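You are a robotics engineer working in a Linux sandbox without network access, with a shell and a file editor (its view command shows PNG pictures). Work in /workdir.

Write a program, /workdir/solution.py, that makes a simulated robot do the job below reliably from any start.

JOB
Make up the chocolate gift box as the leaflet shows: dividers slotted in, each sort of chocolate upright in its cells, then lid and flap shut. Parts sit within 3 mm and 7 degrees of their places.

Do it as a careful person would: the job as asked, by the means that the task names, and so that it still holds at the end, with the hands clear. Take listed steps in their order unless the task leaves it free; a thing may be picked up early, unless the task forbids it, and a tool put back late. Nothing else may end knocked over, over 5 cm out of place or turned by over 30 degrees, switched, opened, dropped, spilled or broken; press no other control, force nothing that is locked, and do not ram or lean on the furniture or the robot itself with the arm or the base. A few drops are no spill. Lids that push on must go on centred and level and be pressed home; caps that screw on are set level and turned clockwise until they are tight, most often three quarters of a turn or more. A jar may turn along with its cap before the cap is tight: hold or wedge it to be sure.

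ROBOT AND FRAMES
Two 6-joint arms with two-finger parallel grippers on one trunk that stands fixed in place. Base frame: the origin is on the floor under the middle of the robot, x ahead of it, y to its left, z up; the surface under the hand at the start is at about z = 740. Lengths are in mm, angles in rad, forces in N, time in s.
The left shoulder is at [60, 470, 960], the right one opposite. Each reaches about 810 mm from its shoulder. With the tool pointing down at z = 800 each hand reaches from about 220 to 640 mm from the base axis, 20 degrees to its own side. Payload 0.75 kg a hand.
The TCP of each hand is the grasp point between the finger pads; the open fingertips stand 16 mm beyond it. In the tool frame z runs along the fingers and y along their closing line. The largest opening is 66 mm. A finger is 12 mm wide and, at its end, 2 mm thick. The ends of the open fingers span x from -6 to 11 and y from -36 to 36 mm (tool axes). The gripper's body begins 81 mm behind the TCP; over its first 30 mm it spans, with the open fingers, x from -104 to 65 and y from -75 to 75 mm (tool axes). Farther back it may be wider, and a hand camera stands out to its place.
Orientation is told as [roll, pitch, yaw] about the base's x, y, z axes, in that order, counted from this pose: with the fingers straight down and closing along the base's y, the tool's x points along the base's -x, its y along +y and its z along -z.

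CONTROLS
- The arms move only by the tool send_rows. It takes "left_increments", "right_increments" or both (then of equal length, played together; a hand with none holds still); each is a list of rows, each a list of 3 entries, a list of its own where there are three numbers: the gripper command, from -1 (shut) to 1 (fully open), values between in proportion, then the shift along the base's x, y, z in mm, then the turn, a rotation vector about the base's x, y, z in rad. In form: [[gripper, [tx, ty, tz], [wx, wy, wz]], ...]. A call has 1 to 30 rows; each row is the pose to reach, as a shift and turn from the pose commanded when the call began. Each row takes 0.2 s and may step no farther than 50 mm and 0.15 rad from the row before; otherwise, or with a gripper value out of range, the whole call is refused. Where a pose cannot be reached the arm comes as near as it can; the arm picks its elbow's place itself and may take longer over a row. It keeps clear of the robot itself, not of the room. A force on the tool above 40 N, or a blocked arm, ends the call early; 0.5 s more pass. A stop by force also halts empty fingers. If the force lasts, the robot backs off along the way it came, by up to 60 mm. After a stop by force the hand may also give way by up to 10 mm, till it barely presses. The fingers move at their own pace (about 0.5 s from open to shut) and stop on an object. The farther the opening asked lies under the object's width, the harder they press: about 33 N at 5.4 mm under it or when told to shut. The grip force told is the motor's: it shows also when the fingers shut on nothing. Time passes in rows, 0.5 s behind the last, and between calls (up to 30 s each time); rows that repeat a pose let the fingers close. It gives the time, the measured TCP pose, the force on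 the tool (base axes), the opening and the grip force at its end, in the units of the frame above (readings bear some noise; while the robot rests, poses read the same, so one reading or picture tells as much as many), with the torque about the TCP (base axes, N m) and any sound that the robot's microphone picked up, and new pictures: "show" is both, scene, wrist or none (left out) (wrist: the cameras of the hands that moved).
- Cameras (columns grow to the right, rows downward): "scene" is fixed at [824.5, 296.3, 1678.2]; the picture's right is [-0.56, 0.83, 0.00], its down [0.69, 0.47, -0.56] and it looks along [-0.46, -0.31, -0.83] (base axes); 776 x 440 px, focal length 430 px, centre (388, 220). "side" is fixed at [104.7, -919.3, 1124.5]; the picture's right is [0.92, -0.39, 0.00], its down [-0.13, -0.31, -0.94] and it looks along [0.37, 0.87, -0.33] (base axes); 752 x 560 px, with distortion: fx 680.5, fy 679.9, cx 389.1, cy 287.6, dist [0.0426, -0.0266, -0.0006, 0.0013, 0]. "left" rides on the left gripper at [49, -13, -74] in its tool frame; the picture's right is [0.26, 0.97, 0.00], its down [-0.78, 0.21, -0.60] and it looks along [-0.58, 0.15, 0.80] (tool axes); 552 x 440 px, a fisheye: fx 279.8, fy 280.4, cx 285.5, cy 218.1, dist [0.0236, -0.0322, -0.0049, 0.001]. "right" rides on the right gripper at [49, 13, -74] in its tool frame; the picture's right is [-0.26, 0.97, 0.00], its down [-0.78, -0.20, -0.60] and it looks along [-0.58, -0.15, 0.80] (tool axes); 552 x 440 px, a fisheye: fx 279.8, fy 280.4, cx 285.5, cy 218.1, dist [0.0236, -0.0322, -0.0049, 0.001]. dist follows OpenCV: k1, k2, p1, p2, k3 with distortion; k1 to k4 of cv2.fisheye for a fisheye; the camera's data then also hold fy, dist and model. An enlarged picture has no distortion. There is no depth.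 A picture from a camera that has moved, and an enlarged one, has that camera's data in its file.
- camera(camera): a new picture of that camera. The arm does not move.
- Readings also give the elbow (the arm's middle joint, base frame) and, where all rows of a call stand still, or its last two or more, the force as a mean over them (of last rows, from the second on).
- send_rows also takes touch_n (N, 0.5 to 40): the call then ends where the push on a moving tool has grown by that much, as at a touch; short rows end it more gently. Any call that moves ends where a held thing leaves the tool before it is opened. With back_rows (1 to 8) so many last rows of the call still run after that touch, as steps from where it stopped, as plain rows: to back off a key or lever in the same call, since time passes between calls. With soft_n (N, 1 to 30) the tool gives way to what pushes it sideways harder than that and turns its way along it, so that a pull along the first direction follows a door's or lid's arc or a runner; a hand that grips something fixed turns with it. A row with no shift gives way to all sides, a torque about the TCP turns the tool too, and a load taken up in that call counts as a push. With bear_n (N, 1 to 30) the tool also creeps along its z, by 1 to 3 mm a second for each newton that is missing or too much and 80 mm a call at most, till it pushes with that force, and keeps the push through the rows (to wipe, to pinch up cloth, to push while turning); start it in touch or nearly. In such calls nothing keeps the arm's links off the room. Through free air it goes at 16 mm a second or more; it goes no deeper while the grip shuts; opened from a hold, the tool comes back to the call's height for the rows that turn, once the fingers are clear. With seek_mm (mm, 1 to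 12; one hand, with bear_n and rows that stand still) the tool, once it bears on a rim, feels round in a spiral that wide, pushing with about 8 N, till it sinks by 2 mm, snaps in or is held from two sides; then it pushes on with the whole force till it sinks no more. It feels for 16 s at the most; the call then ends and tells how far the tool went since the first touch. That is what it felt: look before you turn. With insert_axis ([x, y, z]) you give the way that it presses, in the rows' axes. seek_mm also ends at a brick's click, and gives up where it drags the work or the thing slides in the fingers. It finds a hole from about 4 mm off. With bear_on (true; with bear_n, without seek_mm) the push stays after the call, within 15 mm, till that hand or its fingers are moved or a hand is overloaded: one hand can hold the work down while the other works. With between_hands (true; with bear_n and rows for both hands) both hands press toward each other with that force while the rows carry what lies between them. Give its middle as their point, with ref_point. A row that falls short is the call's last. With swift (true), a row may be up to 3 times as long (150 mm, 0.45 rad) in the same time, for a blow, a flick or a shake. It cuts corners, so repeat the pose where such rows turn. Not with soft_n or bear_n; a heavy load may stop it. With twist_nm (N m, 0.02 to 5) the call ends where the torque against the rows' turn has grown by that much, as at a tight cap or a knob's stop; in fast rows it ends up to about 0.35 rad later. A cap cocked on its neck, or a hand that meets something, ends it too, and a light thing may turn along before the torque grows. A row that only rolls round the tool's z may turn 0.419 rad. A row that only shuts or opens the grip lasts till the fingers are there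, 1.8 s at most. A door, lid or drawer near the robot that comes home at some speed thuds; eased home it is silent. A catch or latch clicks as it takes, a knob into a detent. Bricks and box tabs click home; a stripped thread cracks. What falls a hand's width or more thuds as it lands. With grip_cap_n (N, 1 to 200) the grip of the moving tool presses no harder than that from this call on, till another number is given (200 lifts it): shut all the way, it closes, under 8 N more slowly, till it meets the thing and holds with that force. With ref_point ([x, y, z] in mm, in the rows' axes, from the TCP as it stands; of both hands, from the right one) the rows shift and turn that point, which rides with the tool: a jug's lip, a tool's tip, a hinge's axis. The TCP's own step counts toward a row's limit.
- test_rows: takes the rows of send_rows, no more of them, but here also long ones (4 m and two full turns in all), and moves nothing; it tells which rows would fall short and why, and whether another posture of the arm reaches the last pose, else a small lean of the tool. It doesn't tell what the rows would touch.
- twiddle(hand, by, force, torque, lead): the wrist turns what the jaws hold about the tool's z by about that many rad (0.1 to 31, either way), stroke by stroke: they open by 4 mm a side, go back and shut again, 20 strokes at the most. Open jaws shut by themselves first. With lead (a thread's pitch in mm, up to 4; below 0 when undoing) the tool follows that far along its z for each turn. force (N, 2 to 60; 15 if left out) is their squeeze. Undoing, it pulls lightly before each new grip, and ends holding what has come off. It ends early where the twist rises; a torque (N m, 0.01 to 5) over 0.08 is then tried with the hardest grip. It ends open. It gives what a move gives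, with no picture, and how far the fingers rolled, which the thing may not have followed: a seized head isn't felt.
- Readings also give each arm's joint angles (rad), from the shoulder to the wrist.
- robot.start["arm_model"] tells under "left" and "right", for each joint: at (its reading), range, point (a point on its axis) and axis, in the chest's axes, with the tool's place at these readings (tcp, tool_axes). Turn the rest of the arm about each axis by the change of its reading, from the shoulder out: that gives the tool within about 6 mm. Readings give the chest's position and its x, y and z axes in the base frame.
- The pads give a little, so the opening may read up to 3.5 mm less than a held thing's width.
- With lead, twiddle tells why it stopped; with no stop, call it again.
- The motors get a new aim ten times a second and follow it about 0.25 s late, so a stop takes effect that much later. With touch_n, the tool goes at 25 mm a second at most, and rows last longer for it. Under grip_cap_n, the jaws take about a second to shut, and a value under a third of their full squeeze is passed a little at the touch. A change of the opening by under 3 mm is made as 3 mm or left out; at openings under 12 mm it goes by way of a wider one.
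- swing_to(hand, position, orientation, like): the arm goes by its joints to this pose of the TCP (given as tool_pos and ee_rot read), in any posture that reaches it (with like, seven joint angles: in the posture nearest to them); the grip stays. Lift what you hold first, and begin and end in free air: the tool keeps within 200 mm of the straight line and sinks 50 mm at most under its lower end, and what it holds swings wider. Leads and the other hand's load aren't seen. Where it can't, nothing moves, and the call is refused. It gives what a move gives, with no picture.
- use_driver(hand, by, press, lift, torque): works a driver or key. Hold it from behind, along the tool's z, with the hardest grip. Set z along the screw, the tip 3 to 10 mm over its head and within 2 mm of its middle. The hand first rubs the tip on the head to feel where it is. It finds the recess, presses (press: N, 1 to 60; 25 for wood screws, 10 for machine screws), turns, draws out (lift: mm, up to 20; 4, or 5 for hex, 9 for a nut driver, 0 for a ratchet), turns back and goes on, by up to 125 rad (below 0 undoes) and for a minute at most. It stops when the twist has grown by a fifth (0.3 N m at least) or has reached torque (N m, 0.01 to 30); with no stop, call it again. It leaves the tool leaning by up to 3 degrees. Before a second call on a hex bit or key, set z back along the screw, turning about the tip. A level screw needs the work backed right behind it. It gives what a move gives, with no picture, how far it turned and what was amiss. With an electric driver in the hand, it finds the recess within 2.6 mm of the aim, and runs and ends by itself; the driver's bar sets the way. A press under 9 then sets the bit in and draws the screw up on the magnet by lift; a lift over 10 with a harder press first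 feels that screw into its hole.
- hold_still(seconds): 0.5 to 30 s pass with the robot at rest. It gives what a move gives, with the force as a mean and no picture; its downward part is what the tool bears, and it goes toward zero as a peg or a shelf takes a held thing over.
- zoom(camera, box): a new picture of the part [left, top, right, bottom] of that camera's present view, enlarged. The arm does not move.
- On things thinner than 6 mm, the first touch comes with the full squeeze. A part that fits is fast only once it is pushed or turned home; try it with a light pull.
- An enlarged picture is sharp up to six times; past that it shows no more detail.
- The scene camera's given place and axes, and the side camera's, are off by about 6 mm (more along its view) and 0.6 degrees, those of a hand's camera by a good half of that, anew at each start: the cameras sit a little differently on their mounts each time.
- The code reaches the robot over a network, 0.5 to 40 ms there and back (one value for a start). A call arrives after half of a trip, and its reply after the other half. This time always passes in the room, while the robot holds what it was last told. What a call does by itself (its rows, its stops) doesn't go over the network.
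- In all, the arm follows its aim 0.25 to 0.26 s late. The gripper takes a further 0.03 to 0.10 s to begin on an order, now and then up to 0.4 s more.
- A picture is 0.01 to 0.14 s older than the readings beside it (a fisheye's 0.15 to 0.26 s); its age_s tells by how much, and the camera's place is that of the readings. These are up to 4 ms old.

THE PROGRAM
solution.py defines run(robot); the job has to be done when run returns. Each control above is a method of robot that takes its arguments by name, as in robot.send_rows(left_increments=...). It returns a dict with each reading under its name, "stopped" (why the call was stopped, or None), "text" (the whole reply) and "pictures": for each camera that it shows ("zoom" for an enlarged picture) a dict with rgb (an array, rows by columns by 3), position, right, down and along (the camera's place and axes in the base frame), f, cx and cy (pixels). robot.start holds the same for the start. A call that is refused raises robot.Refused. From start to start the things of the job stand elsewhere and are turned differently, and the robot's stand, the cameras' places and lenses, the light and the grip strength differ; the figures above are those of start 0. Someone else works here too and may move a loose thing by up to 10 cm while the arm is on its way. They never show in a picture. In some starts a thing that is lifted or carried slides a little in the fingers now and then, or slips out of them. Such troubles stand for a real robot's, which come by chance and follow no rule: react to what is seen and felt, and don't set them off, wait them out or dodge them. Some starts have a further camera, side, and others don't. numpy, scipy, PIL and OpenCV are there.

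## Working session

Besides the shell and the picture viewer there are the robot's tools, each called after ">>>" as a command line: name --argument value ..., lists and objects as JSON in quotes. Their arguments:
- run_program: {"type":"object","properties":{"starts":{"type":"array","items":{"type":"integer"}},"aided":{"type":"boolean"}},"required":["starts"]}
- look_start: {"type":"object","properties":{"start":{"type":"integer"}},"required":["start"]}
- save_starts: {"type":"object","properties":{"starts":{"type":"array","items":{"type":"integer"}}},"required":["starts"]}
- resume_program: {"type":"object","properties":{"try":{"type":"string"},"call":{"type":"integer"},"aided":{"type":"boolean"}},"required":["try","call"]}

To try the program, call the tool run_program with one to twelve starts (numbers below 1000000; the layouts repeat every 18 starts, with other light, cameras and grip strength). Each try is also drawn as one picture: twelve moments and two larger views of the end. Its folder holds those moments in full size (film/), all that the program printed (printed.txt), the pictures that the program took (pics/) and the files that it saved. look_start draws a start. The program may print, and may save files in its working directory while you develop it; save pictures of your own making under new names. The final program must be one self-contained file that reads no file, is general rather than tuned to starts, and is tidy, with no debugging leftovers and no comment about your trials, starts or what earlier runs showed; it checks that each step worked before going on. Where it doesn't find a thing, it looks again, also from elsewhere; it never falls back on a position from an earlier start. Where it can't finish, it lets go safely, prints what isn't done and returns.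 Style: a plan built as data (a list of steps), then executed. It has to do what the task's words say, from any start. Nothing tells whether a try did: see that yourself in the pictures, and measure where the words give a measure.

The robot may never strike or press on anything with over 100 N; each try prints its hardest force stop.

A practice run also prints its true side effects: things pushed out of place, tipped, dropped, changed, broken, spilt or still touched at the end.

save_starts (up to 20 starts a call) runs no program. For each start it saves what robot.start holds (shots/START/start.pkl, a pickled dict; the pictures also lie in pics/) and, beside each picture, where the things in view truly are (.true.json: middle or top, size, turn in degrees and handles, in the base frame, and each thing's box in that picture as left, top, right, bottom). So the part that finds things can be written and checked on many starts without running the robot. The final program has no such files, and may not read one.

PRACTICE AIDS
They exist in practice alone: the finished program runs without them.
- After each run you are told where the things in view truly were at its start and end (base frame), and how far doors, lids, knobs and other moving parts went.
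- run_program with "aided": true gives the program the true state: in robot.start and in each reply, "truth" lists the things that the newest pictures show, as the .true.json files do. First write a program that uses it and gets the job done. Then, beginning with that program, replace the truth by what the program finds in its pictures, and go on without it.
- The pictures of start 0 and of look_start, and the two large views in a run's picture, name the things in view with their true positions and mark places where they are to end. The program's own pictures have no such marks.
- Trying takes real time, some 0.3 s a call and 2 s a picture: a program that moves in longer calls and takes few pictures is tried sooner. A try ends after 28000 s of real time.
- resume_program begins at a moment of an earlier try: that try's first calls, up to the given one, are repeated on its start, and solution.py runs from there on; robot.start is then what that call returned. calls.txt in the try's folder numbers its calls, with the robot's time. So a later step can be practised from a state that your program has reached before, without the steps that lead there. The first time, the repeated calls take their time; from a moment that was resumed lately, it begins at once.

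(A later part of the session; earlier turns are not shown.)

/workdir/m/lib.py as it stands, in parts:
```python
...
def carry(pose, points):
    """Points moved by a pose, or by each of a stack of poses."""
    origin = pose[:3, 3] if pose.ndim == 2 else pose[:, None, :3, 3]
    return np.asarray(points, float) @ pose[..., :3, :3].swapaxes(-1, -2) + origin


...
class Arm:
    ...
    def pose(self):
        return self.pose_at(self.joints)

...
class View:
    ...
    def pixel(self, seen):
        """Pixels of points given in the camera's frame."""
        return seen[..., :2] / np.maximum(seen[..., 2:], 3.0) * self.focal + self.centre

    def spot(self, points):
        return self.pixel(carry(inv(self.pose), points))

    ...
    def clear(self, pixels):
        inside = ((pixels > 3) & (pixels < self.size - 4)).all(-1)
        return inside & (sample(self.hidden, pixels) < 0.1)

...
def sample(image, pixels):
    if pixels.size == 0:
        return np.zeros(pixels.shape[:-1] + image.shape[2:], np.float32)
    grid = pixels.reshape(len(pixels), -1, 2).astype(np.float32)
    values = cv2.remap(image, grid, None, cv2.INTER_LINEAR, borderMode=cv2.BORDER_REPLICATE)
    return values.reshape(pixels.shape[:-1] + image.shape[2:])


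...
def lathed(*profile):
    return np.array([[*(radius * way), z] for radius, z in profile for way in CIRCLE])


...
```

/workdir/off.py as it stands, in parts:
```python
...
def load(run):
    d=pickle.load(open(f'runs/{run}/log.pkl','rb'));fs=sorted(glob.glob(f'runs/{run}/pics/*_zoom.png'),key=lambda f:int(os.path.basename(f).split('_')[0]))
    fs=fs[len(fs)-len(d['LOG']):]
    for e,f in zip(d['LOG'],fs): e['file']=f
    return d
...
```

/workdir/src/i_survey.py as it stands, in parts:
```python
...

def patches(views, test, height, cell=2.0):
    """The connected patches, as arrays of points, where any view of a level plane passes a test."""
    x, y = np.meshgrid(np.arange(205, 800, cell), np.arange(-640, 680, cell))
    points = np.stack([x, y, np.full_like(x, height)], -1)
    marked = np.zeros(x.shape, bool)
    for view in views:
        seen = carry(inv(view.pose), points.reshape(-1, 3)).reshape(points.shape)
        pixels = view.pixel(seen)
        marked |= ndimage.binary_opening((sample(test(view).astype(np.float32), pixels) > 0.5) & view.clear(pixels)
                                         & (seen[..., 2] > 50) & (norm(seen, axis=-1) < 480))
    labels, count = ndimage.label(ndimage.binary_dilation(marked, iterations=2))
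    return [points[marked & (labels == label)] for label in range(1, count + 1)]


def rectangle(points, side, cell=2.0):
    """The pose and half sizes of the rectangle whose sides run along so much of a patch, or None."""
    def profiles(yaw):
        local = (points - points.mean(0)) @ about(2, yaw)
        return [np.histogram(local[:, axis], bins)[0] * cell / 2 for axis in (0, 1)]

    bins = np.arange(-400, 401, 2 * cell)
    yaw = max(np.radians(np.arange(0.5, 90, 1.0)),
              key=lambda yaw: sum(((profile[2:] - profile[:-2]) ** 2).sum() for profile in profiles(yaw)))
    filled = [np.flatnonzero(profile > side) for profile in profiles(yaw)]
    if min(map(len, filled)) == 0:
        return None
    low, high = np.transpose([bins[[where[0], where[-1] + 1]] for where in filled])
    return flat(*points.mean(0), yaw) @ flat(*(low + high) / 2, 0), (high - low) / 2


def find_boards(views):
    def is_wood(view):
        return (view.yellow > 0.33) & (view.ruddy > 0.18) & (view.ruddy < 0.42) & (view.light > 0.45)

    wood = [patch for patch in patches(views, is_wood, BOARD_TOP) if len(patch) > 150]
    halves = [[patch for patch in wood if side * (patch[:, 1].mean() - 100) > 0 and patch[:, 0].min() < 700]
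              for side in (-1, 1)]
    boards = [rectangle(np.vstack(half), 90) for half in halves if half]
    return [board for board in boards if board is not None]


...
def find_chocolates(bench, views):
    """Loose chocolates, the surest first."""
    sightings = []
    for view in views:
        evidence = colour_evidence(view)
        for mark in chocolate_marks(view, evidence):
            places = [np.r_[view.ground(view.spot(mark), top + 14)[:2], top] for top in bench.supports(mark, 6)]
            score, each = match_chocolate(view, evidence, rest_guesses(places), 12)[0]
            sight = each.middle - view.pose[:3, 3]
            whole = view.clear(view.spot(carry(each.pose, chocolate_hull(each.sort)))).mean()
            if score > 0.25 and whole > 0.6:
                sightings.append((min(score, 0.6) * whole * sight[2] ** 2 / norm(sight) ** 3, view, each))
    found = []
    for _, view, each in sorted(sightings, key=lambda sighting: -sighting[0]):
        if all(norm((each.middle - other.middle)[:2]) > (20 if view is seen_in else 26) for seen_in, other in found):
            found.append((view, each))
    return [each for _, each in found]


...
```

View /workdir/v/a.png

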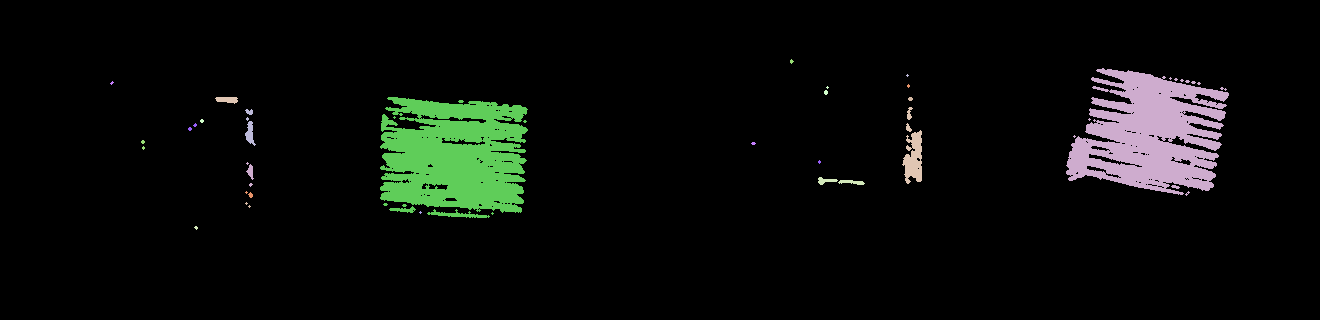

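```bash
cd /workdir; python3 - <<'E'
s=open('src/i_survey.py').read()
a=s.index('def patches');b=s.index('def rectangle')
s=s[:a]+'''def patches(views, test, height, cell=2.0):
    """The connected patches of a level plane, as arrays of points, where the best view of them passes a test."""
    x, y = np.meshgrid(np.arange(205, 800, cell), np.arange(-640, 680, cell))
    points = np.stack([x, y, np.full_like(x, height)], -1)
    marked, nearest = np.zeros(x.shape, bool), np.full(x.shape, 560.0)
    for view in views:
        seen = carry(inv(view.pose), points.reshape(-1, 3)).reshape(points.shape)
        pixels, far = view.pixel(seen), norm(seen, axis=-1) ** 1.5 / np.sqrt(view.pose[2, 3] - height)
        better = view.clear(pixels) & (seen[..., 2] > 50) & (far < nearest)
        marked[better], nearest[better] = sample(test(view).astype(np.float32), pixels)[better] > 0.5, far[better]
    marked = ndimage.binary_opening(marked)
    labels, count = ndimage.label(ndimage.binary_dilation(marked, iterations=2))
    return [points[marked & (labels == label)] for label in range(1, count + 1)]


'''+s[b:]
s=s.replace("(view.yellow > 0.33) & (view.ruddy > 0.18) & (view.ruddy < 0.42) & (view.light > 0.45)","(view.yellow > np.maximum(0.16, view.ruddy + 0.04)) & (abs(view.ruddy - 0.25) < 0.15) & (view.light > 0.45)")
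s=s.replace('''            if score > 0.25 and whole > 0.6:
''','''            around = sample(view.light, view.spot(lathed((25, 0)) + places[0]))
            if score > 0.25 and whole > 0.6 and np.median(around) > 0.45:
''')
s=s.replace("if len(patch) > 150]","if len(patch) > 120]")
open('src/i_survey.py','w').write(s)
E
python3 t15.py 019_start3 019_start12
```

```text
[ 505.8 -274.5] 88.0 [276. 228.]
[518.4 273.6] 88.0 [280. 236.]
  4 short [511.3 265.1 756.5] 86.0 0.73
  5 long [609.5 269.7 756.9] 88.0 0.78
  6 short [593.8 295.4 753.8] 88.0 0.93
  7 long [561.5 263.7 754.8] 87.0 0.94
  7 short [517.  266.1 756.5] 88.0 0.83
  7 short [474.5 268.3 757.2] 88.0 0.84
  7 short [432.3 270.2 757.9] 88.0 0.83
14 4.712165832519531
f1/f0 [11  0  0]; n1/n0 [ 7 -5  0]; f1/s0 [66 18  2]; s1/s0 [11  1  0]; f1/f0 [ 6 -3  0]; n1/n0 [11 -1  0]; s0/f0 [-46 -48 -14]; f1/f0 [ 7 -6  0]; s1/s0 [ 7 -5  0]; n0/n90 [ 8 -4  0]; n1/n0 [ 7 -4  0]; s0/s96 [13 -2  0]; s0/n0 [-16 -21   2]; s0/f0 [ 19 -33   0]; 
[ 457.6 -272.5] 88.0 [272. 228.]
[465.6 347.5] 82.0 [276. 228.]
  7 long [551.2 329.8 753.4] 80.0 0.99
  7 long [509.1 336.7 753.2] 80.0 0.94
  7 short [466.4 343.6 753.3] 81.0 0.83
  7 short [424.5 350.6 753.6] 81.0 0.83
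  7 short [382.7 357.4 754. ] 81.0 0.88
12 4.358972549438477
n0/n90 [14  0  0]; n1/n0 [ 3 -2  0]; f1/f0 [ 7 -4  0]; f1/f0 [  9  -6 -14]; f0/f90 [2 0 0]; s1/n90 [-64  35  14]; n1/n0 [ 4 -3  0]; f1/f90 [ 79 -34  14]; s1/s0 [ 6 -5  0]; s0/s96 [ 3 -1  0]; s0/s96 [ 2 -7  0]; n0/n90 [13 -7  0]; 
```

View /workdir/v/a.png

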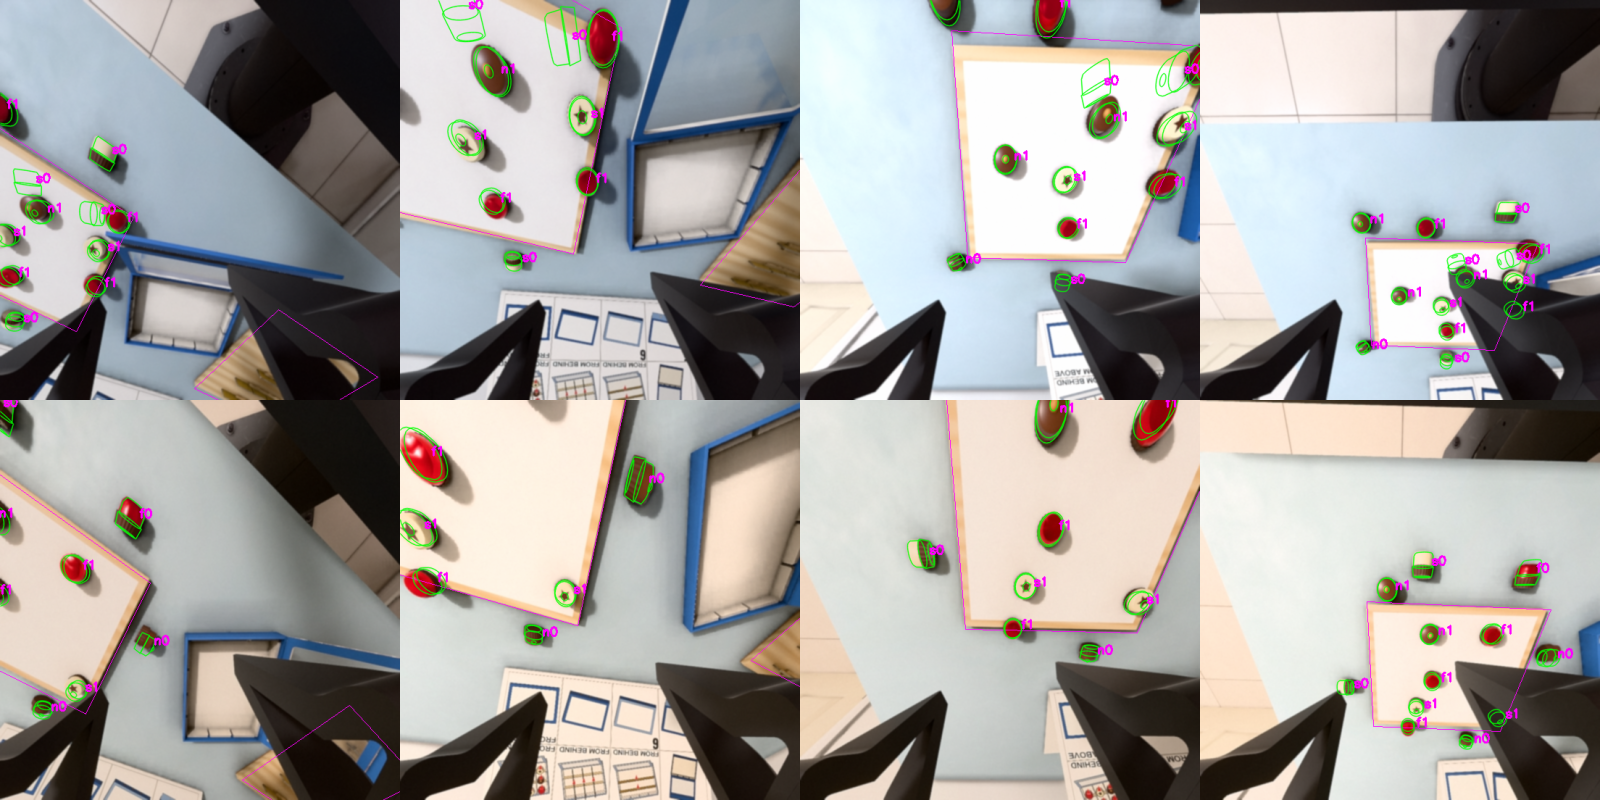

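```bash
cd /workdir; cat e7.py e8.py e9.py; sed -n 1,168p mock.py | cut -c1-220 | grep -n "def \|class "
```

```text
def run(robot):
    L,R=Arm(robot,'left'),Arm(robot,'right')
    print(robot.start['left_joint angles'])
    L.anchor();R.anchor()
    print((L.joints-inverse(L.shoulder,L.command))*1000)
    R.move(frame(tool_turn(0),[350,-400,980]))
    B=boxpose(robot.start); yaw=yaw_of(B)
    G=frame(tool_turn(yaw+np.pi/2),carry(B,[-84,0,36]))
    L.move(shifted(G,[0,0,180])); L.grip(30); L.move(shifted(G,[0,0,40]));L.settle(shifted(G,[0,0,40]));say(L,'above')
    L.move(G,step=10);L.settle(G);say(L,'at')
    zoomat(robot,'side',B[:3,3],130)
    L.grip(0,cap=12,rows=7);say(L,'grip')
    zoomat(robot,'side',B[:3,3],130)
    B2=flat(360,20,740,-np.pi/2)
    G2=B2@inv(B)@G
    L.move(shifted(G,[0,0,8]),step=10);say(L,'lift')
    r=zoomat(robot,'side',B[:3,3],130);print(things(r,'box'))
    L.move(shifted(G2,[0,0,8]),step=15);say(L,'moved')
    r=zoomat(robot,'side',B2[:3,3],130);print(things(r,'box'))
    L.move(G2,step=10);L.grip(30);L.move(shifted(G2,[0,0,180]));say(L,'up')
    r=zoomat(robot,'side',B2[:3,3],130);print(things(r,'box'))
def aim(z,xhint):
    z=unit(z); y=unit(np.cross(z,xhint)); return np.stack([np.cross(y,z),y,z],1)
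def run(robot):
    L,R=Arm(robot,'left'),Arm(robot,'right')
    L.anchor();R.anchor()
    R.move(frame(tool_turn(0),[250,-400,980]))
    B=flat(363,25,740,np.radians(-89))
    L.grip(0,cap=200)
    def P(a,r=112,x=-68,lean=None):
        a=np.radians(a)
        tip=np.array([x,66.5-r*np.cos(a),35+r*np.sin(a)])
        z=unit([1,0,-0.55 if lean is None else -lean])
        Rr=aim(z,[0,0,1])
        return B@frame(Rr,tip-16*z)
    print([L.slack(P(a)) for a in (135,100,60,30,10)])
    L.move(shifted(P(135,x=-150),[0,0,30]));say(L,'pre')
    L.move(P(135));say(L,'behind')
    zoomat(robot,'side',B[:3,3]+[40,0,70],150)
    prev=135
    for a in (105,85,60,40,20):
        path=np.array([L.joints_for(P(b)) for b in np.linspace(prev,a,5)[1:]]);prev=a
        L.follow(path,learn=False);say(L,a)
        zoomat(robot,'side',B[:3,3]+[40,0,70],150)
    L.move(shifted(L.pose,[0,60,100]));say(L,'away')
    zoomat(robot,'side',B[:3,3]+[40,0,70],150)
def aim(z,xhint):
    z=unit(z); y=unit(np.cross(z,xhint)); return np.stack([np.cross(y,z),y,z],1)
def run(robot):
    L,R=Arm(robot,'left'),Arm(robot,'right')
    L.opening=0
    L.anchor();R.anchor()
    R.move(frame(tool_turn(0),[400,-520,980]))
    B=flat(359,16,740,np.radians(-88))
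    def P(y,z,x=-20):
        Rr=aim([0,0.15,-1],[1,0,0])
        return shifted(B@frame(Rr,np.array([x,y,z])-16*Rr[:,2]),[-1,-5,0])
    L.move(P(-88,120));L.settle(P(-88,50));say(L,'above')
    C=B[:3,3]+[-60,0,30]
    zoomat(robot,'side',C,90)
    for y,z in ((-86,30),(-82,20),(-77,12),(-73,12),(-70,12),(-67,12),(-85,14),(-85,100)):
        L.move(P(y,z),step=6);say(L,(y,z))
        r=zoomat(robot,'side',C,90);print(things(r,'box')[0]['centre'])
6:class Mock:
7:    class Refused(Exception): pass
8:    def __init__(s,seed,save=None,slips=0):
29:    def support(s,p):
32:    def rest(s,c):
36:    def reply(s,**k):
41:    def getp(s,o): return s.box if o=='box' else o.pose
42:    def setp(s,o,p):
49:    def drop(s,a,why=''):
63:    def fingers(s,a,want):
85:    def goto(s,a,pose):
109:    def send_rows(s,left_increments=None,right_increments=None,**k):
117:    def hold_still(s,seconds): s.t+=seconds;return s.reply()
118:    def swing_to(s,hand,position,orientation,like=None):
120:    def zoom(s,camera,box):
125:        def prim(pose,blk,cols,rnd=False):
161:    def report(s):
```

```bash
cd /workdir; sed -n 1,168p mock.py | cut -c1-260
```

```text
"""Offline stand-in for smoke tests: python3 mock.py seed [save]  (runs solution.py)"""
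import sys,os,pickle,time,numpy as np,cv2
G={};exec(compile(open('/workdir/solution.py').read(),'solution.py','exec'),G);globals().update({k:v for k,v in G.items() if not k.startswith('__')})
S0=pickle.load(open('/workdir/shots/0/start.pkl','rb'))
COL=dict(table=(140,160,172),white=(215,213,210),wood=(205,170,115),gold=(135,112,22),grey=(160,152,135),blue=(12,80,150),cup=(62,32,20),nut=(95,48,28),star=(215,205,170),foil=(150,12,28),black=(28,28,30),kernel=(170,110,45))
class Mock:
    class Refused(Exception): pass
    def __init__(s,seed,save=None,slips=0):
        s.rs=rs=np.random.RandomState(seed);s.t=0;s.save=save;s.n=0;s.slips=slips;s.worst={};s.heard=[]
        y=rs.uniform(0,1)**2*160
        s.tray=flat(rs.uniform(400,480),y-rs.uniform(275,320),755,rs.uniform(-.06,.06));s.rack=flat(rs.uniform(400,500),y+rs.uniform(275,320),755,rs.uniform(-.25,.25))
        s.box=flat(rs.uniform(370,510),y+10,740,rs.uniform(-3.14,3.14));s.lid=2.09;s.flap=0
        s.div=[Divider(k,s.rack@flat(x*42,0,0,np.pi/2)) for k,x in zip(['short']*3+['long']*2,range(-2,3))]
        s.choc=[]
        for k in range(12):
            sort=['foil','star','nut'][k%3]
            while 1:
                on=k<6 and rs.rand()<.95
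                p=rs.uniform(-1,1,2)*([90,115] if on else [175,210])
                if not on and (abs(p)<[128,153]).all(): continue
                P=carry(s.tray,[*p,0]);b=abs(carry(inv(s.box),P)[:2])
                if (b<[106,86]).all() or P[0]<235 or any(norm(c.middle[:2]-P[:2])<48 for c in s.choc): continue
                break
            c=Chocolate(sort,nudge([0,0,0,0,0,rs.uniform(-3,3)])@nudge([0,0,0,0 if on else rs.choice([0,1.57,1.57,3.14]),0,0]));c.pose[:3,3]+=[P[0],P[1],800]-c.middle;s.rest(c);s.choc.append(c)
        s.A={}
        for h in('left','right'):
            a=Arm(type('R',(),dict(start=S0)),h);a.bias=rs.randn(6)*.018;a.mount=inv(a.read)@camera_pose(S0['pictures'][h]);a.lens=shifted(a.mount,rs.randn(3)*2.8)@nudge([0,0,0,*rs.randn(3)*.003]);a.held=None;a.w=66.;s.A[h]=a
        s.start=dict(S0)
    def support(s,p):
        if (abs(carry(inv(s.box),p)[:2])<[84,63]).all(): return 743.5
        return 755 if any((abs(carry(inv(b),p)[:2])<[110,135]).all() for b in(s.tray,s.rack)) else 740
    def rest(s,c):
        a=c.pose[:3,2];m=c.middle;to=UP if a[2]>.7 else -UP if a[2]<-.7 else unit(a*[1,1,0])
        c.pose=frame(turn_onto(a,to)@c.pose[:3,:3]);z=s.support(m)+(HEIGHT[c.sort]/2 if abs(to[2])>.5 else 13.3)
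        c.pose[:3,3]+=[m[0],m[1],z]-c.middle;return m[2]-z
    def reply(s,**k):
        r=dict(time=round(s.t,1),stopped=None,text='\n'.join('heard: '+h for h in s.heard),pictures={},**k);s.heard=[]
        for h,a in s.A.items():
            p=forward(a.shoulder,a.joints);r[h+'_tool_pos']=(p[:3,3]+s.rs.randn(3)*.1).round(1).tolist();r[h+'_ee_rot']=Rotation.from_matrix(p[:3,:3]@tool_turn(0)).as_euler('xyz').round(3).tolist();r[h+'_width']=round(a.w,1);r[h+'_joint angles']=[0]*7;r[h+'_gr
        return r
    def getp(s,o): return s.box if o=='box' else o.pose
    def setp(s,o,p):
        if o=='box':
            D=p@inv(s.box)
            for q in s.div+s.choc:
                if (abs(carry(inv(s.box),q.pose[:3,3])-[0,0,15])<[84,63,20]).all(): q.pose=D@q.pose
            s.box=p
        else: o.pose=p
    def drop(s,a,why=''):
        o=a.held;a.held=None
        if o=='box': h=s.box[2,3]-740;s.setp(o,levelled(s.box))
        elif o in s.choc: h=s.rest(o)
        else:
            h=o.pose[2,3]-s.support(o.pose[:3,3]);rel=inv(s.box)@o.pose
            for k,p in SLOTS:
                e=carry(inv(p)@rel,[[x*DIVIDER_HALF[k],0,0] for x in(-1,1)])
                if k==o.kind and abs(e[:,1]).max()<2 and abs(e[:,0].sum())<4 and e[:,2].max()<15: o.pose=s.box@p;break
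            else:
                if h<8 and o.pose[2,2]>.9 and s.support(o.pose[:3,3])==755: o.pose=levelled(o.pose,755)
                else:
                    z=s.support(o.pose[:3,3]);o.pose=levelled(o.pose,{743.5:775.5,755:761.5}.get(z,741.5))@nudge([0,11,0,np.pi/2,0,0]);why+=' divider fell flat'
        if why or abs(h)>4: print('  [mock] released',getattr(o,'sort',getattr(o,'kind',o)),'from',round(h,1),why)
    def fingers(s,a,want):
        T=a.pose
        if a.held is not None:
            if want>a.w+1: s.drop(a);a.w=want
            return
        if want<a.w:
            for o in s.choc+s.div+['box']:
                rel=inv(T)@s.getp(o)
                if o=='box': P=np.array([[x,y,z] for x,y in solid([],[],[loop(84,63.5,0)],3).points[:,:2] for z in(22,28,33)])
                elif o in s.choc: P=np.array([[12.3*np.cos(t),12.3*np.sin(t),z] for t in np.arange(0,6.28,.1) for z in np.linspace(0,HEIGHT[o.sort],9)])
                else: P=np.array([[x,y,z] for x in np.arange(-DIVIDER_HALF[o.kind],DIVIDER_HALF[o.kind],2) for y in(-1.5,1.5) for z in np.linspace(0,22,9)])
                Q=carry(rel,P);Q=Q[(abs(Q[:,0])<5)&(Q[:,2]<16)&(Q[:,2]>-10)&(abs(Q[:,1])<a.w/2+1)]
                if len(Q)>2:
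                    w=np.ptp(Q[:,1])+(4 if o=='box' else 0)
                    if w>want:
                        a.w=w;a.held=o
                        for b in s.A.values():
                            if b is not a and b.held is o: b.held=None;b.w=b.w
                        if o in s.div:
                            n=rel[:3,1] if abs(rel[1,1])>.7 else rel[:3,2];R=turn_onto(n*np.sign(n[1]),[0,1,0]);c=Q.mean(0);rel=frame(R,c-R@c)@rel
                        a.rel=shifted(rel,[0,-(Q[:,1].max()+Q[:,1].min())/2,0]);s.setp(o,T@a.rel);return
        a.w=max(want,.2)
    def goto(s,a,pose):
        q=inverse(a.shoulder,pose)
        if norm(forward(a.shoulder,q)[:3,3]-pose[:3,3])>1 or q[1]>1.24 or q[4]>2.2 or abs(q[5])>3.06: return False
        if abs(q-a.joints).max()>.7: print('  [mock] joint jump',q-a.joints)
        band=np.array([6,12,9,4,4,7])*1e-3;q=q+np.array([0,13,9,0,0,0])*1e-3
        new=np.clip(a.joints,q-band,q+band);a.joints=new+(new!=a.joints)*s.rs.randn(6)*.0006;a.command=pose
        if a.held is not None:
            s.setp(a.held,a.pose@a.rel)
            if a.held!='box' and s.rs.rand()<s.slips and a.pose[2,3]>800:
                if s.rs.rand()<.5: s.drop(a,'SLIP');a.w=.2 if a.opening<10 else a.opening
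                else: a.rel=nudge([s.rs.randn()*2,0,abs(s.rs.randn())*2,0,s.rs.randn()*.07,0])@a.rel;print('  [mock] slid')
        tip=carry(inv(s.box)@a.pose,[0,0,16]);d=tip[1:]-[66.8,35];ang=np.arctan2(d[1],-d[0])%6.283
        if s.lid>0 and abs(tip[0])<90 and 60<norm(d)<165 and s.lid-.1<ang<s.lid+.08: s.lid=min(s.lid,ang-.1);s.lid*=s.lid>.85
        d=tip[1:]-[-66.8,36];ang=np.arctan2(-d[1],-d[0])
        if s.lid==0 and s.flap<1.5 and abs(tip[0])<86 and norm(d)<36 and 0<ang<1.7:
            s.flap=max(s.flap,ang+.15)
            if s.flap>1.3: s.flap=1.57;s.heard.append('click')
        b=Bench(s.box,s.lid,s.flap,[],[o for o in s.div],s.choc,{},[(s.tray,(110,135)),(s.rack,(110,135))])
        g=clearance(b.obstacles([x.held for x in s.A.values()]),a.pose[None],np.vstack([finger_balls(a.w),BODY]))[0]
        if g<-1.5:
            f=sys._getframe(1);n=[]
            while f: n.append(f.f_code.co_name);f=f.f_back
            k='<'.join(x for x in n if x not in('send_rows','call','play','follow','<module>'))[:70];s.worst[k]=round(min(s.worst.get(k,0),g),1)
        return True
    def send_rows(s,left_increments=None,right_increments=None,**k):
        h='left' if left_increments else 'right';rows=left_increments or right_increments;a=s.A[h];c=a.command;assert 1<=len(rows)<=30;pv=[0,np.zeros(3),np.zeros(3)];s.n+=1
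        for r in rows:
            if norm(np.subtract(r[1],pv[1]))>50 or norm(turn_of(turn(r[2])@turn(pv[2]).T))>.15 or abs(r[0])>1: raise s.Refused('row')
            pv=r;s.t+=.2;a.opening=(r[0]+1)*33
            if not s.goto(a,frame(turn(r[2])@c[:3,:3],c[:3,3]+r[1])): print('  [mock] out of reach');return dict(s.reply(),text='hand out of reach')
            s.fingers(a,a.opening)
        s.t+=.5;return s.reply()
    def hold_still(s,seconds): s.t+=seconds;return s.reply()
    def swing_to(s,hand,position,orientation,like=None):
        assert s.goto(s.A[hand],frame(Rotation.from_euler('xyz',orientation).as_matrix()@tool_turn(0),position));return s.reply()
    def zoom(s,camera,box):
        a=s.A[camera];assert 0<=box[0]<box[2]<=552 and 0<=box[1]<box[3]<=440,box
        U=(np.array(list(product(box[::2],box[1::2])))-[285.5,218.1])/280;r=norm(U,axis=1,keepdims=True)+1e-9;U=U/r*np.tan(r);f=552/np.ptp(U,axis=0).max();c=276-f*(U.max(0)+U.min(0))/2
        cam=a.pose@a.lens;N=552;uv=np.stack(np.meshgrid(np.arange(N),np.arange(N)),-1);D=np.concatenate([(uv-c)/f,np.ones((N,N,1))],-1).astype(np.float32)
        Z=np.full((N,N),1e9,np.float32);I=np.full((N,N,3),200,np.float32)
        def prim(pose,blk,cols,rnd=False):
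            blk=np.array(blk,np.float32);M=inv(cam)@pose;X=carry(M,block_corners(blk))
            if X[:,2].max()<1: return
            if X[:,2].min()>1: u=X[:,:2]/X[:,2:]*f+c;lo=np.clip(u.min(0),0,N).astype(int);hi=np.clip(u.max(0)+2,0,N).astype(int)
            else: lo,hi=(0,0),(N,N)
            w=np.s_[lo[1]:hi[1],lo[0]:hi[0]];d=D[w]@M[:3,:3].astype(np.float32);o=inv(M)[:3,3].astype(np.float32)
            if d.size==0: return
            with np.errstate(all='ignore'):
                t0=(blk[0]-o)/d;t1=(blk[1]-o)/d;en=np.minimum(t0,t1);ex=np.maximum(t0,t1)
                if rnd:
                    A=(d[...,:2]**2).sum(-1);B=d[...,:2]@o[:2];q=np.sqrt(B*B-A*(o[:2]@o[:2]-blk[1,0]**2));en[...,0]=en[...,1]=(-B-q)/A;ex[...,0]=ex[...,1]=(-B+q)/A
                t=np.maximum(np.maximum(en[...,0],en[...,1]),en[...,2]);ok=(t<=np.minimum(np.minimum(ex[...,0],ex[...,1]),ex[...,2]))&(t>0)&(t<Z[w])
            cols=[cols]*3 if isinstance(cols,str) else cols
            Z[w][ok]=t[ok];I[w][ok]=(np.array([COL[k] for k in cols])*[[.8],[.85],[1]])[en[ok].argmax(-1)]
        E=np.eye(4);prim(E,[[170,-520,700],[900,700,740]],'table');prim(E,[[-200,-700,790],[192,700,833]],'black')
        for b in(s.tray,s.rack): prim(b,[[-110,-135,-15],[110,135,0]],'wood')
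        prim(s.tray,[[-100,-125,-1],[100,125,.1]],'white');prim(nudge([660,100,740,0,.5,0]),[[0,-210,0],[2,210,300]],'white')
        for x in range(-2,3):
            for dx in(-4.5,4.5): prim(s.rack@flat(x*42+dx,0,0),[[-2.5,-40,0],[2.5,40,5]],'wood')
        for m,p in [(BOX,s.box),(LID,s.box@lid_pose(s.lid)),(FLAP,s.box@flap_pose(s.lid,s.flap))]+[(DIVIDERS[d.kind],d.pose) for d in s.div]:
            for b,t in zip(m.blocks,m.tones): prim(p,b,[{1:'blue',-1:'gold',0:'grey' if -1 in t else 'white'}[k] for k in t])
        for o in s.choc:
            H=HEIGHT[o.sort]
            for r,z0,z1,k in [(12.3,0,3.5,'cup'),(12.8,3.5,7,'cup'),(13.3,7,10.5,'cup')]+([(12.25,10.5,19.5,'nut'),(9,19.5,21,'nut'),(3.3,21,24,'kernel')] if o.sort=='nut' else [(12.25,10.5,H-2,o.sort),(11.3,H-2,H,o.sort)])+[(5,H,H+.1,'cup')]*(o.sort=='star'):
        for b in s.A.values():
            if b is not a:
                for blk in BODY_BLOCKS: prim(b.pose,blk,'black')
            for side in(-1,1):
                for k in range(4):
                    X=carry(inv(cam)@b.pose,finger_corners(side,b.w,FINGER[k:k+2]))
                    if X[:,2].min()<2 and b is not a: continue
                    m=np.zeros((N,N),np.uint8);cv2.fillConvexPoly(m,cv2.convexHull(((X[:,:2]/np.maximum(X[:,2:],2)*f+c)*8).clip(-1e5,1e5).astype(np.int32)),1,shift=3);I[(m>0)&(Z>X[:,2].mean()-8)]=COL['black']
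        rgb=np.clip(cv2.GaussianBlur(I,(0,0),.7)+s.rs.randn(N,N,1)*1.5,0,255).astype(np.uint8);s.n+=1
        if s.save: cv2.imwrite(f'{s.save}/{s.n:03d}_zoom.png',rgb[:,:,::-1])
        g=forward(a.shoulder,a.joints)@a.mount
        return dict(time=round(s.t,1),text='',stopped=None,pictures=dict(zoom=dict(rgb=rgb,f=f,cx=c[0],cy=c[1],position=g[:3,3],right=g[:3,0],down=g[:3,1],along=g[:3,2])))
    def report(s):
        L=[carry(inv(s.box),c.middle) for c in s.choc];e=[norm(wrap(p[:2]-[20.5,0],41)) for p,c in zip(L,s.choc) if abs(p[0])<84 and abs(p[1])<63 and c.pose[2,2]>.99]
        print('[mock] t',round(s.t),'calls',s.n,'box',s.box[:2,3].round(),round(np.degrees(yaw_of(s.box))),'seated',sum(any(k==d.kind and norm((s.box@p-d.pose)[:3,3])<.5 for k,p in SLOTS) for d in s.div),'chocs',len(e),round(max(e+[0]),1),'lid',round(s.lid,2),
if __name__=='__main__':
    os.makedirs('/workdir/m/pics',exist_ok=True);os.chdir('/workdir/m');os.system('rm -f pics/*')
    for seed in sys.argv[1].split(','):
        t=time.time();m=Mock(int(seed),'pics' if ',' not in sys.argv[1] else None,float(sys.argv[2]) if len(sys.argv)>2 else 0);G['MOCK']=m
        print('--- seed',seed,'box',m.box[:2,3].round(),round(np.degrees(yaw_of(m.box))));G['run'](m);m.report();print('real',round(time.time()-t))
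```

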